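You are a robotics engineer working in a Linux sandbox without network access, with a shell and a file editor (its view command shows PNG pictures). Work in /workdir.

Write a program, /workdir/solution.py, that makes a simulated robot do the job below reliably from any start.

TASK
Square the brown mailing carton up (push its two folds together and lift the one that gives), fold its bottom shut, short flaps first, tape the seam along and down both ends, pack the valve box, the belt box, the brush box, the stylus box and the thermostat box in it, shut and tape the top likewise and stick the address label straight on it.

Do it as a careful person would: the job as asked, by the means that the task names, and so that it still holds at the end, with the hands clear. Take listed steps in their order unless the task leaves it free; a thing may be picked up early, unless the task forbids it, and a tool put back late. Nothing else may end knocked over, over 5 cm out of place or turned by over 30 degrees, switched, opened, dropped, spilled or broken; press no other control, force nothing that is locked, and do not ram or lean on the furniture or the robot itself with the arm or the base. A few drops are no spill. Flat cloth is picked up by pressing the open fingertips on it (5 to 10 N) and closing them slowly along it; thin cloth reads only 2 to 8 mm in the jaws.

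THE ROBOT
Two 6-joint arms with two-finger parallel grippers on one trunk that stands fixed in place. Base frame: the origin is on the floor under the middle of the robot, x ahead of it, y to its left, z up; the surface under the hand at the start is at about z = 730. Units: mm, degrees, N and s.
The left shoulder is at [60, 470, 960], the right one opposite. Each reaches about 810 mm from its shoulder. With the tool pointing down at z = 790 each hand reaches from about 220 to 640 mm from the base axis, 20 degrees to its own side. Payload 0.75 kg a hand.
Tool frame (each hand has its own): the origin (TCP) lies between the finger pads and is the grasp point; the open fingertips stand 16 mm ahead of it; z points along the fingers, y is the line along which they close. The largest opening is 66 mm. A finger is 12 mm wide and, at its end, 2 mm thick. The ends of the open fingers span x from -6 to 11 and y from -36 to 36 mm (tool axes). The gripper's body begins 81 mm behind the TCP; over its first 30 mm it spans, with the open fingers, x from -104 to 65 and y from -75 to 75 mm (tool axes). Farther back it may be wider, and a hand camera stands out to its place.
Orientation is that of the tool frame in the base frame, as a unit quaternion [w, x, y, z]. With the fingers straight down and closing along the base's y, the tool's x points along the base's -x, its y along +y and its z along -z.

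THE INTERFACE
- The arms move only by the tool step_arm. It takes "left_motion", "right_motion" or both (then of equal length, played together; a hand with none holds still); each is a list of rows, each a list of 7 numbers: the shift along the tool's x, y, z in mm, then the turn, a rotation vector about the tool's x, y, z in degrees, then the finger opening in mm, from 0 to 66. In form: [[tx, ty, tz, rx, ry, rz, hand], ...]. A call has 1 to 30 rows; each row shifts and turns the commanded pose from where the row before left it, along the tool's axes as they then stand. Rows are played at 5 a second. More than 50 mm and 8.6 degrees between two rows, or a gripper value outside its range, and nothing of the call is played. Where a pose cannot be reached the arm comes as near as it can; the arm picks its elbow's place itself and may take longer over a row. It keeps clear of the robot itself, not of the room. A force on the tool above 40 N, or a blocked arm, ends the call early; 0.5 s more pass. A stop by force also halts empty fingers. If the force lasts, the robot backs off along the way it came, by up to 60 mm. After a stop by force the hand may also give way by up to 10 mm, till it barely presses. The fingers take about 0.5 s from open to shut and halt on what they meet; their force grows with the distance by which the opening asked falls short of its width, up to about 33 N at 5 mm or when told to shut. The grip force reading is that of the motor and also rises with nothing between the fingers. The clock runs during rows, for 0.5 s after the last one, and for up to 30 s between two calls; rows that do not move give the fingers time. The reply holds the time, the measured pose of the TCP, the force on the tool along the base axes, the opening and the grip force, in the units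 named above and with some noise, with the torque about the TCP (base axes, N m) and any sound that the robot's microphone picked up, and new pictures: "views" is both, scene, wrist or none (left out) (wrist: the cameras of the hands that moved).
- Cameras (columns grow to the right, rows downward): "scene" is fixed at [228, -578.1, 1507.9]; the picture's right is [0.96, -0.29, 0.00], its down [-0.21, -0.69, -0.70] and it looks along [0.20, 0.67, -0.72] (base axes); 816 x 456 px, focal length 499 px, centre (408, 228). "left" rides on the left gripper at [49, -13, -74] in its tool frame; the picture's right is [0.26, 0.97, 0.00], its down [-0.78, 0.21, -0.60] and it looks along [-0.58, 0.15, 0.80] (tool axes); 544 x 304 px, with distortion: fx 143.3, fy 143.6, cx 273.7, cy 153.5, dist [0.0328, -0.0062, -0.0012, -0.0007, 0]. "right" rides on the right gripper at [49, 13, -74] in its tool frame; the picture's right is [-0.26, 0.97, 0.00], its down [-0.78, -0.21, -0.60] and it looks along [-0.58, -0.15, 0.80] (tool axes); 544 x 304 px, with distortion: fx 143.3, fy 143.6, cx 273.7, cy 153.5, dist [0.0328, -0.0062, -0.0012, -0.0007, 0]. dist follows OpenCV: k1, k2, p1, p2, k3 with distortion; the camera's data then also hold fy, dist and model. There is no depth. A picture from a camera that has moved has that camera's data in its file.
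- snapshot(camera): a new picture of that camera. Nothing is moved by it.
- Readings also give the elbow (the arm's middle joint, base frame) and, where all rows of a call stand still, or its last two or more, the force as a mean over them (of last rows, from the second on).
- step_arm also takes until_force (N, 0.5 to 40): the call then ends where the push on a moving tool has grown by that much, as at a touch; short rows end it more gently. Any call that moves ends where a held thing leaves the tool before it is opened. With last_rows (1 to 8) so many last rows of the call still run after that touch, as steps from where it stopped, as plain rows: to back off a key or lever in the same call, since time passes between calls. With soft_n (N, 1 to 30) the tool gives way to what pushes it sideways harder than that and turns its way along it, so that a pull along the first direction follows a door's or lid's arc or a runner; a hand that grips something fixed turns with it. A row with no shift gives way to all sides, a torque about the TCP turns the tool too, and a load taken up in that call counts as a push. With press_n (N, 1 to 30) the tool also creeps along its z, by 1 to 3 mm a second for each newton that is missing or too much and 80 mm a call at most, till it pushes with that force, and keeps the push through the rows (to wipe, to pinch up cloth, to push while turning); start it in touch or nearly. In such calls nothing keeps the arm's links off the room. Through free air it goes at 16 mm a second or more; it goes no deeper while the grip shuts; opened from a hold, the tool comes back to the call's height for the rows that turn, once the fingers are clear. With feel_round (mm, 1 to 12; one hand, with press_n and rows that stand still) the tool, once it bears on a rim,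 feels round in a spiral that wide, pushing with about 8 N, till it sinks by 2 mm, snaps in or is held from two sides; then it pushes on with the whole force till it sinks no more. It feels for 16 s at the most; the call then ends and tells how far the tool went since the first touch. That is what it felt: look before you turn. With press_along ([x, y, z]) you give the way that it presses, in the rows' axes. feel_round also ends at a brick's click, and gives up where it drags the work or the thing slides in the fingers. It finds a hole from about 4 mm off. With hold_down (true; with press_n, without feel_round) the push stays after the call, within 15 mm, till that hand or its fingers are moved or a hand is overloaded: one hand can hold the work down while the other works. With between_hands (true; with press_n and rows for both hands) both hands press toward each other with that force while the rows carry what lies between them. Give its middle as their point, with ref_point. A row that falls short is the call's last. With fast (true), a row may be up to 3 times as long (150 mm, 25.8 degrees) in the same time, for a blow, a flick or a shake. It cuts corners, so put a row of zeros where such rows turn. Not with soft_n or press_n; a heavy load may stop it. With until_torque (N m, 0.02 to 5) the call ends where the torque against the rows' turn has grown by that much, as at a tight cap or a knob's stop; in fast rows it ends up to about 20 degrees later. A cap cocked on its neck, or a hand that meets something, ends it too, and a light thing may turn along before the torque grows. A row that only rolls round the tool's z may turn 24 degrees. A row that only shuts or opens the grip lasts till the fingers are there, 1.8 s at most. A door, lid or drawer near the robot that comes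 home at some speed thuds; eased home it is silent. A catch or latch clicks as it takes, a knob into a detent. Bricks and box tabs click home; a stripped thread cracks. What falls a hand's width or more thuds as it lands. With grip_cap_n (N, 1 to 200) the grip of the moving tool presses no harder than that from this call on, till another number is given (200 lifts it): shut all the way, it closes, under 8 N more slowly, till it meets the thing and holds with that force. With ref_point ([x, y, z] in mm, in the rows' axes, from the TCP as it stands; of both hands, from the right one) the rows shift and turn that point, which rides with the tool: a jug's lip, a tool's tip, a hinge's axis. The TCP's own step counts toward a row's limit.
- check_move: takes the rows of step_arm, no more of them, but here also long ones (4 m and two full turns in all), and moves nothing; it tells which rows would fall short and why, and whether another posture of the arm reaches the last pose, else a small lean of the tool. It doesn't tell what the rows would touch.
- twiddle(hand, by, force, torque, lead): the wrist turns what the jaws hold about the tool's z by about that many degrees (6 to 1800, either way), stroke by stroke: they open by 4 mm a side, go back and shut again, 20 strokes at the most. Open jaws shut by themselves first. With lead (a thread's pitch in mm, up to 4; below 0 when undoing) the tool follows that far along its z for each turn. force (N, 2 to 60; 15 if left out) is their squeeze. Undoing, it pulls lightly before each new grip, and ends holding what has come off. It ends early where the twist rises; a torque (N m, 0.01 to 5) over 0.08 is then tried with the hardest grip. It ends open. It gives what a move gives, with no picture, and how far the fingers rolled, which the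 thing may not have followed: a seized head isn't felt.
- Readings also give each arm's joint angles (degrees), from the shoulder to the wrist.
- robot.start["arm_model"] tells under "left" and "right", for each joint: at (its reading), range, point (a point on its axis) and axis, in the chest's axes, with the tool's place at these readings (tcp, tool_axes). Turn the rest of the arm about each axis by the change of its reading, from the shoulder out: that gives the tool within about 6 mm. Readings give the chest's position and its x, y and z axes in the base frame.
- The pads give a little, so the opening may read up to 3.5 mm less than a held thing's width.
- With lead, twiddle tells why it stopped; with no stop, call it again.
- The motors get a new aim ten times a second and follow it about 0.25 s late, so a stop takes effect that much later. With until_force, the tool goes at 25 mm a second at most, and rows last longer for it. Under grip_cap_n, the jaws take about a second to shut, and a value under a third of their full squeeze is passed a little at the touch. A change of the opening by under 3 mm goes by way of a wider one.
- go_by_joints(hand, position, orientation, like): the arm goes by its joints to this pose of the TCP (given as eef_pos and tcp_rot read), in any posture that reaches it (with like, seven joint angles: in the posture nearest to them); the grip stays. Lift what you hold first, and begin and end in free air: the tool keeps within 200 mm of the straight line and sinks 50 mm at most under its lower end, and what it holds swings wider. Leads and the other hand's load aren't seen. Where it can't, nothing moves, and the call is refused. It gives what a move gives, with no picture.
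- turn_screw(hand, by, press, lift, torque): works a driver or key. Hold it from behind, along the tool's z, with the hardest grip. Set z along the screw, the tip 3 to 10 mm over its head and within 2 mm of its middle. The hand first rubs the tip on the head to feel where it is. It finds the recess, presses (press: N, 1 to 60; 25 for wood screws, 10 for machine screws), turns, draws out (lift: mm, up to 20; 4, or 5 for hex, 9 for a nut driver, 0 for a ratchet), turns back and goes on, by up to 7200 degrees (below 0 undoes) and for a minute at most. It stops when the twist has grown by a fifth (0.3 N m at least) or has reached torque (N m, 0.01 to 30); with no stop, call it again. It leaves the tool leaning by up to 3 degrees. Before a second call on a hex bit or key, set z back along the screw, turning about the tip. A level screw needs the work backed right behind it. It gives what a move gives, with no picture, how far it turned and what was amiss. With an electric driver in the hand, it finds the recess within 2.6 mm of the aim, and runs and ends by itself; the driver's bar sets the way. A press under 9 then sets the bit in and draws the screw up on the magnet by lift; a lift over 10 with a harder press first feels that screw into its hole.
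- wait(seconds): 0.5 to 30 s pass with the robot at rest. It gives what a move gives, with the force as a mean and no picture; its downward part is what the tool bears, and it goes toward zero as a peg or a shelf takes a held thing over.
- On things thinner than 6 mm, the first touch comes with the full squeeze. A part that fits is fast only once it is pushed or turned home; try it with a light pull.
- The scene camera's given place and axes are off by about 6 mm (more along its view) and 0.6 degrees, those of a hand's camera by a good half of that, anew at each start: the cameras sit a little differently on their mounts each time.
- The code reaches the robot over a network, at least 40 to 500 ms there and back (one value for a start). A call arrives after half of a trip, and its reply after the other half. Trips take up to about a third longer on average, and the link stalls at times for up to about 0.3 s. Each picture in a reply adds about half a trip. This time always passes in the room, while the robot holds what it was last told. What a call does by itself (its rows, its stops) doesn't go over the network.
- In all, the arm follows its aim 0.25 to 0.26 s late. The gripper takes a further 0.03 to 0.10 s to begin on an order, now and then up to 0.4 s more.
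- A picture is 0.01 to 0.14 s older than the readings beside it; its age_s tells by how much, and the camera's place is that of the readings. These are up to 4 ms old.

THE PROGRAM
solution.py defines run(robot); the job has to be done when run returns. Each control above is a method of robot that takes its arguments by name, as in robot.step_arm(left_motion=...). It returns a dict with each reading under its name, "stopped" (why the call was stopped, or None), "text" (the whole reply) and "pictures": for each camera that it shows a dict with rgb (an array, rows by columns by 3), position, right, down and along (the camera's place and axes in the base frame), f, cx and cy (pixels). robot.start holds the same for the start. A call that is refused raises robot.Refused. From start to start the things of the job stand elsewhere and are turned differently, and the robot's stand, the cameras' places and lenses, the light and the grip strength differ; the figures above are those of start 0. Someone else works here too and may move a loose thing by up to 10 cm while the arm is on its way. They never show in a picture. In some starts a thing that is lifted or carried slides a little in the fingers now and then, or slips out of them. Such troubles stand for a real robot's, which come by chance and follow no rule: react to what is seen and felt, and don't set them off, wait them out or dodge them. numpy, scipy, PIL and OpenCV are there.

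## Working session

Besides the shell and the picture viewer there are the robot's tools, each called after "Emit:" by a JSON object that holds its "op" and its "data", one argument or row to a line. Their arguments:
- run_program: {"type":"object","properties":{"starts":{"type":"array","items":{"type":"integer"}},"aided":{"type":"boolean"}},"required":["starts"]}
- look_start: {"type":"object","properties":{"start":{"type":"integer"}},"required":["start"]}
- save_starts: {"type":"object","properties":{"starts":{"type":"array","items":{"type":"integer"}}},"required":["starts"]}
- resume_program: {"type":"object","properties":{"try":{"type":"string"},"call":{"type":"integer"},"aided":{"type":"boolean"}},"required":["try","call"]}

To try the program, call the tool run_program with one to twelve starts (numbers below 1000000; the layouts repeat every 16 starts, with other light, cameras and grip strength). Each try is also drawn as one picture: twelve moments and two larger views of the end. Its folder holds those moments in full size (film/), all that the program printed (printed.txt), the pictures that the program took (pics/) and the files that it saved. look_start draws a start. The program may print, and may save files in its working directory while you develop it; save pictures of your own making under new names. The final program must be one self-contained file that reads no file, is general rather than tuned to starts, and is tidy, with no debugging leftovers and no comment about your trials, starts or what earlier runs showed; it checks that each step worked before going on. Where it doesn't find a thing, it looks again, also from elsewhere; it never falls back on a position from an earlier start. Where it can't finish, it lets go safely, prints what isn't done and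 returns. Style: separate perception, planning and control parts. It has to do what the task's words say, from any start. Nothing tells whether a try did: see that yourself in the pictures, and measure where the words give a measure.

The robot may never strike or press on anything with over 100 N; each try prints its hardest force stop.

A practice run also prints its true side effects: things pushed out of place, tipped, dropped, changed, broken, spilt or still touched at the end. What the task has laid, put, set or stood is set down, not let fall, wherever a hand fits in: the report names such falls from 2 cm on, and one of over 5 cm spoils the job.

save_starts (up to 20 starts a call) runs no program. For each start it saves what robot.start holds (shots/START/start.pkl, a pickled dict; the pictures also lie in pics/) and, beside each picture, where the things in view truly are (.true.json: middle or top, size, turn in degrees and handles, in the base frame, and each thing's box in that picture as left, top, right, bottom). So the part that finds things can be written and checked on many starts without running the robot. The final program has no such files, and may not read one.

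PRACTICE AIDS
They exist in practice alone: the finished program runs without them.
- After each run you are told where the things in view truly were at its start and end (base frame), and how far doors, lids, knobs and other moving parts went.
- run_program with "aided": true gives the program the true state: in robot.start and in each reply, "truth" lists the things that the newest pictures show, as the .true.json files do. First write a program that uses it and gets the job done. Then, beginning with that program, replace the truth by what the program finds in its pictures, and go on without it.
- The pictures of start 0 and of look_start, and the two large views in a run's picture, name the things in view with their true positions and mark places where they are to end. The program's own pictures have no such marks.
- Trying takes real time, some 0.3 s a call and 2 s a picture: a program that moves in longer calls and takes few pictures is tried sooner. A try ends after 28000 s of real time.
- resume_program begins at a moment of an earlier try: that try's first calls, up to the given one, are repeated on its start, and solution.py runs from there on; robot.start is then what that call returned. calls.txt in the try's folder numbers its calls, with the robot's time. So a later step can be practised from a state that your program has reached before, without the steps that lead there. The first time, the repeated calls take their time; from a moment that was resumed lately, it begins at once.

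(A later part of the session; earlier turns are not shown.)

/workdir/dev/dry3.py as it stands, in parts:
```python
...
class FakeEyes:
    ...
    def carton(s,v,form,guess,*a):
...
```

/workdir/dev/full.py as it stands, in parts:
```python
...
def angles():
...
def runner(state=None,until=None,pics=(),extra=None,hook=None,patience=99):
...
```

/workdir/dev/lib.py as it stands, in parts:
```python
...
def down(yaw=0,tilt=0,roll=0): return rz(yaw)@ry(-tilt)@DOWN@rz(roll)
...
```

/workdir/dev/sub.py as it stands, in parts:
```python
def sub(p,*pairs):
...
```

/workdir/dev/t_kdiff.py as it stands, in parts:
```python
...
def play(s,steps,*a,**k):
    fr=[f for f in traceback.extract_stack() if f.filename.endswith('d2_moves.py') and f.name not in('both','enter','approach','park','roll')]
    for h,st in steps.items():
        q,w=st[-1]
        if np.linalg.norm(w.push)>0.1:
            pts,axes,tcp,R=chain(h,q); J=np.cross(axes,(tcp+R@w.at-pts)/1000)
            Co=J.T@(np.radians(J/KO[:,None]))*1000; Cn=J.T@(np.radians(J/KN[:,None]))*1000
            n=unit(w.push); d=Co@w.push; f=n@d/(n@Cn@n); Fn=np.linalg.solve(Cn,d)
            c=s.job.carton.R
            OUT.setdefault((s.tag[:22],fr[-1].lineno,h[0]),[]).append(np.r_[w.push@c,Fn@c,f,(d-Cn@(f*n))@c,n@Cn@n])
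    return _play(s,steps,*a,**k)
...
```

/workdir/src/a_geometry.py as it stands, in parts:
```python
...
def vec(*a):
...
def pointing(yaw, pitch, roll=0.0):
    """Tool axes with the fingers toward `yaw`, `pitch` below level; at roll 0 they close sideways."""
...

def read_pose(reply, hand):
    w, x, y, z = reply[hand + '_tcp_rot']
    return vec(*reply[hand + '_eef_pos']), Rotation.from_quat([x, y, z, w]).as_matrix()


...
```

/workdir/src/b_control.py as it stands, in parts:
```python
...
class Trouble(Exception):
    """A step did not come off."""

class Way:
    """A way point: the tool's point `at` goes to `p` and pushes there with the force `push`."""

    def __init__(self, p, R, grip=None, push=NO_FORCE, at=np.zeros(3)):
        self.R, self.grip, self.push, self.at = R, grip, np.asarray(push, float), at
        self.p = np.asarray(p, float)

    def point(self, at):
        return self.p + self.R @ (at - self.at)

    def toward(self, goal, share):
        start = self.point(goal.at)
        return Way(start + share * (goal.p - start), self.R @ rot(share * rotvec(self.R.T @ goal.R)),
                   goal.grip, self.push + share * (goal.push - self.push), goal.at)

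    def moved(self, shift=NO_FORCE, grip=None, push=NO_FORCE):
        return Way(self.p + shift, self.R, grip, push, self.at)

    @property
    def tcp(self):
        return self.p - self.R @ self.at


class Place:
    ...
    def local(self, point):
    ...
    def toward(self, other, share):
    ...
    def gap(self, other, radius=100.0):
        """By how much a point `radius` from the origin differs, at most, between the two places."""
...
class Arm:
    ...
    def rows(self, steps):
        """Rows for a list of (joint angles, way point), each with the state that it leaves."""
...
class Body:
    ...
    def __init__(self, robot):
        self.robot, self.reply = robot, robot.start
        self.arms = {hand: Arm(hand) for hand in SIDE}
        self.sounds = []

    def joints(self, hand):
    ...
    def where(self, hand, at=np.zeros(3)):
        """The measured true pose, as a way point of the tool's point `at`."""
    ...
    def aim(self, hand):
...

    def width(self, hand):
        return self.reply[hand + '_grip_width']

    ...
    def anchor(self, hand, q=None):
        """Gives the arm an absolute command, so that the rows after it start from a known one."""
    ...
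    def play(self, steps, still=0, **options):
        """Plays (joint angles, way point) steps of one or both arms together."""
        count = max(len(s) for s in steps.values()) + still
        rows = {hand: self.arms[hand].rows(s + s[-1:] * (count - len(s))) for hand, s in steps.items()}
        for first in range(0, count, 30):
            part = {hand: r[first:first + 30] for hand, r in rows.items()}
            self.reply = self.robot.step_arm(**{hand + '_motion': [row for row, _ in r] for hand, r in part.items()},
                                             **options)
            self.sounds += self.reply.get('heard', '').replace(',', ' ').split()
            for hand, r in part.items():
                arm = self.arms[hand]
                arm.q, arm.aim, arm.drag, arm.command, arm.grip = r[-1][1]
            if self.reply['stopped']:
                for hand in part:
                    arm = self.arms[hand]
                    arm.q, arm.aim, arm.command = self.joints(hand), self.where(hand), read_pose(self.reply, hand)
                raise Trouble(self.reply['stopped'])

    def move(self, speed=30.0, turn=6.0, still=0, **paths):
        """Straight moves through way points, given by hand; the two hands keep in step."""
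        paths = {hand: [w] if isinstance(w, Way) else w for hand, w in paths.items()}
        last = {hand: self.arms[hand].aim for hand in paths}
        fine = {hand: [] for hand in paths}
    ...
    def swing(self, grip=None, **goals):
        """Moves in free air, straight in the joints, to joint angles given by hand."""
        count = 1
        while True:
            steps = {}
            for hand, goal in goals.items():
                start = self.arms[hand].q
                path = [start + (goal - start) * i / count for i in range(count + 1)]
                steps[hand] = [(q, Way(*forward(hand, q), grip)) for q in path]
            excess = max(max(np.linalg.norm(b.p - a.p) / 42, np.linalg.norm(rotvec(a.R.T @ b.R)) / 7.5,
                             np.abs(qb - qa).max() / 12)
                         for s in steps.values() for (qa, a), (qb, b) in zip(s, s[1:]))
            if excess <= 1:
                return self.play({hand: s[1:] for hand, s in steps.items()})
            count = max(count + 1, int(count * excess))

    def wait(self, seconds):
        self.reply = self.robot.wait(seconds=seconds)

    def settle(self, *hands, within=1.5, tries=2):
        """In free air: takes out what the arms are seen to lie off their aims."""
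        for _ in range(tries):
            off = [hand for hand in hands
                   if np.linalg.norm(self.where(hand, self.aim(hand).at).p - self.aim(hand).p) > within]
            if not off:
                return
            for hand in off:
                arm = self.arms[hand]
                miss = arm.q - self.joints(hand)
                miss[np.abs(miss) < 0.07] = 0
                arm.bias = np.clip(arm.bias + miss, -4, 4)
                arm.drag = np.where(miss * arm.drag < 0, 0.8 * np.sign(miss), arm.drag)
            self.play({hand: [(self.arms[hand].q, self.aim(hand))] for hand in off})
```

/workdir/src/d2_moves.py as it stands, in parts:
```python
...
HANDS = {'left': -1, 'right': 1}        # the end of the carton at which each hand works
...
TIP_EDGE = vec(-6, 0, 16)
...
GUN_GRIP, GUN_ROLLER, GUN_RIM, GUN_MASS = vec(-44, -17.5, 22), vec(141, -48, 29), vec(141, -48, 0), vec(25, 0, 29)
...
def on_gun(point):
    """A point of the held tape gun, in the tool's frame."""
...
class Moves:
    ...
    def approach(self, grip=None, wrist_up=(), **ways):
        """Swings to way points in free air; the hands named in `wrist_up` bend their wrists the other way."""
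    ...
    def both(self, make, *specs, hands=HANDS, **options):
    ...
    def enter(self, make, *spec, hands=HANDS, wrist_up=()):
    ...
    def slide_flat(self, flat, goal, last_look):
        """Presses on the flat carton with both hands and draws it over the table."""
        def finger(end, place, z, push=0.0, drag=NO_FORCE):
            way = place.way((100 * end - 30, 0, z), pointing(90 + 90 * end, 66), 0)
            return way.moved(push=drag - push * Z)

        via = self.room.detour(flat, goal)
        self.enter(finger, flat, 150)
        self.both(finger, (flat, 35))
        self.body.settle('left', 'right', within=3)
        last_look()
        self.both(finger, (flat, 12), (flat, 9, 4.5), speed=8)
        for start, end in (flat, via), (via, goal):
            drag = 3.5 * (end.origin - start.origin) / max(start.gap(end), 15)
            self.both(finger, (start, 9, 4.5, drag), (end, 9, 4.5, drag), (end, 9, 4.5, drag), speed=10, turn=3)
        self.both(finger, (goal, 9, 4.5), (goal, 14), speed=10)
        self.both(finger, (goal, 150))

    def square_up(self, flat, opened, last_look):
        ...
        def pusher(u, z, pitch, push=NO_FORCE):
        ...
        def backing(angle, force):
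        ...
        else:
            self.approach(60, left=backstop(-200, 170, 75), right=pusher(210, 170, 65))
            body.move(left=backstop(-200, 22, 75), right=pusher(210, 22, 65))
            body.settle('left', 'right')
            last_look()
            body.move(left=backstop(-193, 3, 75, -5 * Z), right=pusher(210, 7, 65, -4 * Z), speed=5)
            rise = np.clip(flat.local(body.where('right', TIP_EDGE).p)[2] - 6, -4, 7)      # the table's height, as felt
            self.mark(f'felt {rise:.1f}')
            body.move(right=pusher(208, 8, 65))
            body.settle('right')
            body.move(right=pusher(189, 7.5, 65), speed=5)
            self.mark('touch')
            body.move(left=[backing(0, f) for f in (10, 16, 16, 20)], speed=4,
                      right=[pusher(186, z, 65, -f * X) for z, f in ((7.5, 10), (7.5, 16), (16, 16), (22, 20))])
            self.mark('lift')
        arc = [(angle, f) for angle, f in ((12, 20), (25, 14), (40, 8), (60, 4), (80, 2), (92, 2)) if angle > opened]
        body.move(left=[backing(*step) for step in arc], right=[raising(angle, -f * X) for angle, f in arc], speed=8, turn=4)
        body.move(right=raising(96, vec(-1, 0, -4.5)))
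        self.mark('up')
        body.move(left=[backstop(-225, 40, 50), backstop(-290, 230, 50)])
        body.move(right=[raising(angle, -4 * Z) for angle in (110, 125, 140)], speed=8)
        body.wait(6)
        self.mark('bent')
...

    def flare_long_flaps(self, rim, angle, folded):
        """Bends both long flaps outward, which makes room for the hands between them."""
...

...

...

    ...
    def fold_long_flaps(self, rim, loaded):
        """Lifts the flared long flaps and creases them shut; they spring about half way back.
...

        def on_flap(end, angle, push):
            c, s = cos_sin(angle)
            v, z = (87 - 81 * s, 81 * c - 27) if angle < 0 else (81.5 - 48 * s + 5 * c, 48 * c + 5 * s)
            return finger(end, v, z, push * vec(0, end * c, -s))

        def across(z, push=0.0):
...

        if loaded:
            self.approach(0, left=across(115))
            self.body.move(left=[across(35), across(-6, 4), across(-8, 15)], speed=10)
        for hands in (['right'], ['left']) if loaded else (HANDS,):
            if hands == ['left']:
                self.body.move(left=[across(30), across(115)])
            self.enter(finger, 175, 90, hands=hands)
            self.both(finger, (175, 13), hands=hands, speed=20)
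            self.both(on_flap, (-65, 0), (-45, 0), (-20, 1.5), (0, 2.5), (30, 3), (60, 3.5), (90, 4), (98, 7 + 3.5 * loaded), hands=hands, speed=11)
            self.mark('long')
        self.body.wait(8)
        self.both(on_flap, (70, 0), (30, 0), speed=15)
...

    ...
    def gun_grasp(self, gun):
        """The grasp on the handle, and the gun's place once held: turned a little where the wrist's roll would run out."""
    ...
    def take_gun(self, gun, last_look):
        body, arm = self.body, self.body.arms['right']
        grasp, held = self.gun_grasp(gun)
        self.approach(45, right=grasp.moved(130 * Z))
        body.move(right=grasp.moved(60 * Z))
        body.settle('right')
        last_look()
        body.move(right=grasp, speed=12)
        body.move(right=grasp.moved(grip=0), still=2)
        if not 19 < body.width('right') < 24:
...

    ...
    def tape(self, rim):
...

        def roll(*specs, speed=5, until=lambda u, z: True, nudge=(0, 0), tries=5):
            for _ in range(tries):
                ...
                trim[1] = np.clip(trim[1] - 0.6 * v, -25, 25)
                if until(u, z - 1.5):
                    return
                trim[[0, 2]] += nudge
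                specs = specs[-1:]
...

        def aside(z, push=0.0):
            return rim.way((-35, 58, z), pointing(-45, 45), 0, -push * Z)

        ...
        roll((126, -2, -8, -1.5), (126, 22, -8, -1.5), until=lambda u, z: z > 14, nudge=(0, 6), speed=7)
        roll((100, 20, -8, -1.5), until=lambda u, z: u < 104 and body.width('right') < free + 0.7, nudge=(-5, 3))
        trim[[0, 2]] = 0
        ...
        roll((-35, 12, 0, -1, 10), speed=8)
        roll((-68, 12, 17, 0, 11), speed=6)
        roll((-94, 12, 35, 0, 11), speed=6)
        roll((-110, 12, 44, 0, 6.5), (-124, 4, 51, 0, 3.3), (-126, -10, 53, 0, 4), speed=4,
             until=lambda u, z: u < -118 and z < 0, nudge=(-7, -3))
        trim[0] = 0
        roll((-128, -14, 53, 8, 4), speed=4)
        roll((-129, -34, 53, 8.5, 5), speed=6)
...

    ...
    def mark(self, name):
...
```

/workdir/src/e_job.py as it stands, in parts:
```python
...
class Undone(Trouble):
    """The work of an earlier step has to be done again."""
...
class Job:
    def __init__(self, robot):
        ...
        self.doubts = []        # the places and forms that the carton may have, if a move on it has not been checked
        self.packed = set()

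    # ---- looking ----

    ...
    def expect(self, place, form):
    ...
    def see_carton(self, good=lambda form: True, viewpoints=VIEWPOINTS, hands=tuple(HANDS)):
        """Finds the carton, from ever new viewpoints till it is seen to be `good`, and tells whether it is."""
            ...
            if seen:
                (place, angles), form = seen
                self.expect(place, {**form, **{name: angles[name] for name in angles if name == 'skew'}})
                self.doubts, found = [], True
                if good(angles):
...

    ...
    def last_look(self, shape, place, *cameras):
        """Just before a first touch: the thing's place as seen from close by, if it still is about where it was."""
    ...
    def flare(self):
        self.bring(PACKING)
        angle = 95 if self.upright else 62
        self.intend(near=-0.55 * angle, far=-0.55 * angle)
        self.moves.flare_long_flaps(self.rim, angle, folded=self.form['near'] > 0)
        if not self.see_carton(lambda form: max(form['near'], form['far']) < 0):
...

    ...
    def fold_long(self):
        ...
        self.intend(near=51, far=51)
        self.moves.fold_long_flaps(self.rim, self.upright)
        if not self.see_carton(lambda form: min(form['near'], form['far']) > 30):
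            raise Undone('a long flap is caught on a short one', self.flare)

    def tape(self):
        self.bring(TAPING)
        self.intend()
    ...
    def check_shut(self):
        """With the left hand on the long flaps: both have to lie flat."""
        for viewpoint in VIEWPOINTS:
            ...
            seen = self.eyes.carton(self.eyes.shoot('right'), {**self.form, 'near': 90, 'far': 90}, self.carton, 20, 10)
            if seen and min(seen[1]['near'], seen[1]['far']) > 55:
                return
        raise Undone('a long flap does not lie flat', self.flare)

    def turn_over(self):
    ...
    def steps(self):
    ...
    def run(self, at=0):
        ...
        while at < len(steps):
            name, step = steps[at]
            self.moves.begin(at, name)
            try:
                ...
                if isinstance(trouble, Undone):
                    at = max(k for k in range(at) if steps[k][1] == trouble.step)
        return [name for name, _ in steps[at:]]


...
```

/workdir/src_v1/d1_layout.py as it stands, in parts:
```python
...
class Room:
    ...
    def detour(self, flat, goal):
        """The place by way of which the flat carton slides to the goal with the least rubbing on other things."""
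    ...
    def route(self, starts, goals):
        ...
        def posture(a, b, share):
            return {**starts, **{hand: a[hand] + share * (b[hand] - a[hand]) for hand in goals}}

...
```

```bash
cd /workdir/dev; cp -r ../src ../src_v2; cat > /tmp/ed1.py <<'E'
from sub import sub
sub('a_geometry.py',("""def read_pose(reply, hand):""",'''def between(a, b, share):
    """A posture on the way from a to b. While the wrist passes through straight, the other joints pause."""
    q = a + share * (b - a)
    if a[4] * b[4] < 0:
        band = min(12 / abs(a[4] - b[4]), 0.3)
        first, last = np.clip(a[4] / (a[4] - b[4]) + vec(-band, band), 0, 1)
        others = [0, 1, 2, 3, 5]
        q[others] = (a + (min(share, first) + max(share - last, 0)) / (first + 1 - last) * (b - a))[others]
    return q


def read_pose(reply, hand):'''))
sub('b_control.py',('''class Way:''','''class FellShort(Trouble):
    """An arm could not follow its rows."""


class Way:'''),
("        self.sounds = []\n",""),
("""            self.sounds += self.reply.get('heard', '').replace(',', ' ').split()
""",""),
("""                raise Trouble(self.reply['stopped'])
""","""                raise Trouble(self.reply['stopped'])
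            if 'out of reach' in self.reply['text']:
                for hand in part:
                    self.anchor(hand)
                raise FellShort('an arm cannot follow its path')
"""),
("""                start = self.arms[hand].q
                path = [start + (goal - start) * i / count for i in range(count + 1)]
""","""                path = [between(self.arms[hand].q, goal, i / count) for i in range(count + 1)]
"""),
("""                return self.play({hand: s[1:] for hand, s in steps.items()})
            count = max(count + 1, int(count * excess))
""","""                break
            count = max(count + 1, int(count * excess))
        try:
            self.play({hand: s[1:] for hand, s in steps.items()})
        except FellShort:
            for hand, goal in goals.items():
                self.anchor(hand, goal)
"""),
("""    def width(self, hand):""",'''    def lag(self, hand):
        """By how much the tool lies off its aim."""
        return self.where(hand, self.aim(hand).at).p - self.aim(hand).p

    def width(self, hand):'''),
("""            off = [hand for hand in hands
                   if np.linalg.norm(self.where(hand, self.aim(hand).at).p - self.aim(hand).p) > within]
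""","""            off = [hand for hand in hands if np.linalg.norm(self.lag(hand)) > within]
"""))
sub('d1_layout.py',("hand: a[hand] + share * (b[hand] - a[hand]) for","hand: between(a[hand], b[hand], share) for"))
sub('d2_moves.py',
("""(100 * end - 30, 0, z), pointing(90 + 90 * end, 66), 0)""","""(100 * end - 30, 0, z + rise[end]), pointing(90 + 90 * end, 66), 0)"""),
("""        via = self.room.detour(flat, goal)
""","""        via, rise = self.room.detour(flat, goal), {-1: 0.0, 1: 0.0}
"""),
("""        self.both(finger, (flat, 12), (flat, 9, 4.5), speed=8)
""","""        self.both(finger, (flat, 14), (flat, 11, 4.5), speed=8)
        self.mark('press')
        rise = {end: np.clip(self.body.lag(hand)[2], -4, 8) - 2 for hand, end in HANDS.items()}
"""),
("(start, 9, 4.5, drag), (end, 9, 4.5, drag), (end, 9, 4.5, drag)","(start, 11, 4.5, drag), (end, 11, 4.5, drag), (end, 11, 4.5, drag)"),
("""        self.both(finger, (goal, 9, 4.5), (goal, 14), speed=10)
""","""        self.mark('slid')
        self.both(finger, (goal, 11, 4.5), (goal, 16), speed=10)
"""),
("""            body.move(right=pusher(208, 8, 65))
            body.settle('right')
            body.move(right=pusher(189, 7.5, 65), speed=5)
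            self.mark('touch')
            body.move(left=[backing(0, f) for f in (10, 16, 16, 20)], speed=4,
                      right=[pusher(186, z, 65, -f * X) for z, f in ((7.5, 10), (7.5, 16), (16, 16), (22, 20))])
            self.mark('lift')
""","""            body.move(right=[pusher(208, 6.5, 65, -1.5 * Z), pusher(180, 6.5, 65, -1.5 * Z)], speed=5)
            fold = np.clip(flat.local(body.where('right', TIP_EDGE).p)[0], 178, 194) - 2
            self.mark('touch')
            body.move(left=[backing(0, f) for f in (10, 16, 16, 20)], speed=4,
                      right=[pusher(fold, z, 65, vec(-f, 0, -down)) for z, f, down in ((6.5, 10, 2), (7, 16, 1), (16, 16, 0), (22, 20, 0))])
            self.mark('lift')
            if body.lag('right') @ flat.R[:, 0] < -22:
                raise Trouble('the fingers have slipped off the fold')
"""),
("""        On the loaded carton the left hand first lies across its short flap, and the hands take turns.\"\"\"""",
"""        The hands take turns, and the one that waits holds the carton and the short flaps down.\"\"\""""),
("(81.5 - 48 * s + 5 * c, 48 * c + 5 * s)","(81.5 - 52 * s + 5 * c, 52 * c + 5 * s)"),
("""        if loaded:
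            self.approach(0, left=across(115))
            self.body.move(left=[across(35), across(-6, 4), across(-8, 15)], speed=10)
        for hands in (['right'], ['left']) if loaded else (HANDS,):
            if hands == ['left']:
                self.body.move(left=[across(30), across(115)])
            self.enter(finger, 175, 90, hands=hands)
            self.both(finger, (175, 13), hands=hands, speed=20)
            self.both(on_flap, (-65, 0), (-45, 0), (-20, 1.5), (0, 2.5), (30, 3), (60, 3.5), (90, 4), (98, 7 + 3.5 * loaded), hands=hands, speed=11)
            self.mark('long')
""","""        def fold(hand):
            self.enter(finger, 175, 90, hands=[hand])
            self.both(finger, (175, 13), hands=[hand], speed=20)
            self.both(on_flap, (-65, 0), (-45, 0), (-20, 1.5), (0, 2.5), (30, 3), (60, 3.5), (90, 4), (97, 10), hands=[hand], speed=11)
            self.mark('long')
            if np.linalg.norm(self.body.lag(hand)) > 27:
                raise Trouble('a long flap does not go down')

        self.approach(0, left=across(115))
        self.body.move(left=[across(35), across(-6, 4), across(-8, 15)], speed=10)
        self.mark('across')
        fold('right')
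        self.body.move(left=[across(30), across(115)])
        fold('left')
"""),
("""        grasp, held = self.gun_grasp(gun)
        self.approach(45, right=grasp.moved(130 * Z))
        body.move(right=grasp.moved(60 * Z))
        body.settle('right')
        last_look()
        body.move(right=grasp, speed=12)
""","""        grasp, _ = self.gun_grasp(gun)
        self.approach(45, right=grasp.moved(130 * Z))
        body.move(right=grasp.moved(60 * Z))
        body.settle('right')
        grasp, held = self.gun_grasp(last_look())
        body.move(right=[grasp.moved(38 * Z), grasp], speed=12)
"""),
("""                if until(u, z - 1.5):
                    return
""","""                if body.width('right') > 26:
                    raise Trouble('the tape gun is caught')
                if until(u, z - 1.5):
                    return z - 1.5
"""),
("nudge=(0, 0), tries=5):","nudge=(0, 0), tries=6):"),
("""        def aside(z, push=0.0):""",'''        def unloaded():
            """A load on the roller twists the handle, which shows in the jaws' opening."""
            return body.width('right') < free + 0.7

        def aside(z, push=0.0):'''),
("u < 104 and body.width('right') < free + 0.7,","u < 104 and unloaded(),"),
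("""        roll((-68, 12, 17, 0, 11), speed=6)
        roll((-94, 12, 35, 0, 11), speed=6)
        roll((-110, 12, 44, 0, 6.5), (-124, 4, 51, 0, 3.3), (-126, -10, 53, 0, 4), speed=4,
             until=lambda u, z: u < -118 and z < 0, nudge=(-7, -3))
        trim[0] = 0
""","""        height = roll((-64, 12, 14, 0, 10), speed=6)
        nose = on_gun(GUN_ROLLER + np.clip(height - 16, -8, 10) * X)      # how far the gun stands out of the hand, as felt
        roll((-94, 12, 35, 0, 8), speed=6)
        roll((-110, 12, 44, 0, 5), (-124, 5, 51, 0, 3), (-129, -10, 53, 0, 3), speed=4,
             until=lambda u, z: u < -118 and z < 0 and unloaded(), nudge=(-8, -2))
        trim[0] = 0
"""))
sub('e_job.py',
("""                (place, angles), form = seen
                self.expect(place, {**form, **{name: angles[name] for name in angles if name == 'skew'}})
""","""                (place, angles), form = seen
                self.expect(place, {**form, 'skew': angles['skew']} if angles.get('skew', 90) < 70 else {})
"""),
("""        angle = 95 if self.upright else 62
""","""        folded = self.form['near'] > 0
        angle = 95 if self.upright or folded else 62
"""),
("angle, folded=self.form['near'] > 0)","angle, folded)"),
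("""        self.moves.fold_long_flaps(self.rim, self.upright)
        if not self.see_carton(lambda form: min(form['near'], form['far']) > 30):
            raise Undone('a long flap is caught on a short one', self.flare)
""","""        try:
            self.moves.fold_long_flaps(self.rim, self.upright)
        except Trouble as trouble:
            raise Undone(trouble, self.flare if self.failures % 2 else self.fold_long)
        self.see_carton()
"""),
('''        """With the left hand on the long flaps: both have to lie flat."""''',
 '''        """With the left hand on the long flaps: both have to lie flat. One that stands up has shoved the carton aside."""'''),
("""            if seen and min(seen[1]['near'], seen[1]['far']) > 55:
                return
        raise Undone('a long flap does not lie flat', self.flare)
""","""            if seen and min(seen[1]['near'], seen[1]['far']) > 45 and seen[0].gap(self.carton) < 18:
                return self.expect(self.carton.toward(seen[0], 0.7), self.form)
        raise Undone('a long flap does not lie flat', self.fold_long)
"""),
("""        self.packed = set()
""","""        self.packed = set()
        self.failures = 0       # of the step in hand
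"""),
("""            name, step = steps[at]
""","""            (name, step), self.failures = steps[at], tries[at]
"""),
("range(at) if steps","range(at + 1) if steps"),
)
E
python3 /tmp/ed1.py && cat dry3.py && time NOISE=1 python3 dry3.py 2>&1 | tail -40
```

```text
Traceback (most recent call last):
  File "/tmp/ed1.py", line 1, in <module>
    from sub import sub
ModuleNotFoundError: No module named 'sub'
```

```bash
cd /workdir/dev; PYTHONPATH=/workdir/dev python3 /tmp/ed1.py && cat dry3.py && time NOISE=1 python3 dry3.py 2>&1 | tail -40
```

```text
from dry2 import *
import exp
RNG=np.random.default_rng(int(os.environ.get('SEED',0))); NOISE=float(os.environ.get('NOISE',0))
exp.print=print0=lambda *a,**k:None
class FakeEyes:
    def shoot(s,*c): return []
    last=None
    def carton(s,v,form,guess,*a):
        k=tuple(v for n,v in form.items() if n!='skew'); big=k!=s.last and form.get('near',0) not in(0,90); s.last=k
        d=RNG.uniform(-1,1,3)*NOISE*((10,10,12) if big else (4,4,3)); return guess.shifted(d[0],d[1],0,turn=d[2]),form,1
    likeliest=Eyes.likeliest
    def find(s,v,shape,guess,*a): return guess
    def confirm(s,v,shape,place): return place
    def __getattr__(s,k): return lambda *a,**kw: True
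class Rec3(Rec):
    carton=property(lambda s:s.job.room.carton and (s.job.room.carton[0],s.job.room.carton[1:]))
    def width(s,h): return 22 if h=='right' else BOXES[s.tag.split()[2]][1]-2 if s.tag.startswith('pack') else 0
def dry(s,upto=99):
    W=world(s); j=Job.__new__(Job); b=Rec3(); b.job=j
    j.body,j.eyes,j.room=b,FakeEyes(),Room(dict(W)); j.moves=Moves(b,j.room); j.carton=W[FLAT]; j.form={}; j.doubts=[]; j.packed=set(); j.see_carton()
    for name,step in j.steps()[1:upto]:
        b.tag=name
        try: step()
        except Trouble as e: print(s,name,'TROUBLE',e,[f'{f.name}:{f.lineno}' for f in traceback.extract_tb(e.__traceback__)[1:-1]])
    return b,W
def report(b,W,margin=12):
    out={}; things=dict(W)
    for tag,where,swing,rec,carton in b.log:
        if tag.startswith('pack'): things.pop(BOX_SHAPES[tag.split()[2]],None)
        B=Room(things).blocks(); names=['slab','back','leaflet','feeder','label','gun','handle','board']+['box']*5; w={}
        for h,(P,Q,moving) in rec.items():
            if not moving: continue
            P=P.reshape(-1,3)
            for n,(p,lo,hi) in list(zip(names,B))+([('carton',(carton[0],*carton[1]))] if swing and carton else []):
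                if (n in('gun','handle') and (where.startswith(('take_gun','put_gun')))) or (n in ('label','feeder') and where.startswith('take_label')) or (n=='board' and where.startswith('pick')): continue
                d=distance(P,p,lo,hi).min()
                if d<margin+6*swing: w[h[0]+':'+n]=d
            if Q[:,2].min()<38: w[h[0]+':q3']=Q[:,2].min()
            if np.abs(Q[:,4]).min()<8 and not swing: w[h[0]+':q5']=np.abs(Q[:,4]).min()
            if np.abs(Q[:,[3,5]]).max()>174: w[h[0]+':lim']=180-np.abs(Q[:,[3,5]]).max()
            if np.abs(np.diff(Q,axis=0)).max()>18: w[h[0]+':step']=-np.abs(np.diff(Q,axis=0)).max()
        gap=min(np.linalg.norm(l[:,None]-r[None],axis=2).min() for l,r in zip(rec['left'][0],rec['right'][0]))
        if gap<20+10*swing: w['hands']=gap
        for k,d in w.items(): key=(tag.replace(' the','').replace(' ','_')[:14],where.split(':')[0]+'~'*swing,k); out[key]=min(out.get(key,999),d)
    return out
if __name__=='__main__':
    allw={}
    for s in map(int,sys.argv[1:]) if sys.argv[1:] else range(16):
        b,W=dry(s)
        for k,d in report(b,W).items(): allw.setdefault(k,[]).append(f'{s}={d:.0f}')
    print('time',b.t)
    for k,v in allw.items(): print(*k,*v)
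time 925.999999999999
square_carton_ square_up r:handle 1=7 4=7 7=7 10=7
square_carton_ square_up r:gun 2=4
fold_long_top_ fold r:slab 2=9 4=7 12=6 15=9
tape_top carry l:slab 4=12 14=11
stick_label_on carry l:slab 4=1 12=8
square_carton_ square_up l:board 15=7
square_carton_ square_up l:box 15=7
real	1m52.812s
user	1m48.192s
sys	0m4.779s
```

```bash
cd /workdir; cat > solution.py <<'E'
import sys; sys.path.insert(0,'/workdir/dev')
from full import *
run=runner(pics=('held','thermostat','c','e','long'),patience=3)
E
```

```text
(no output)
```

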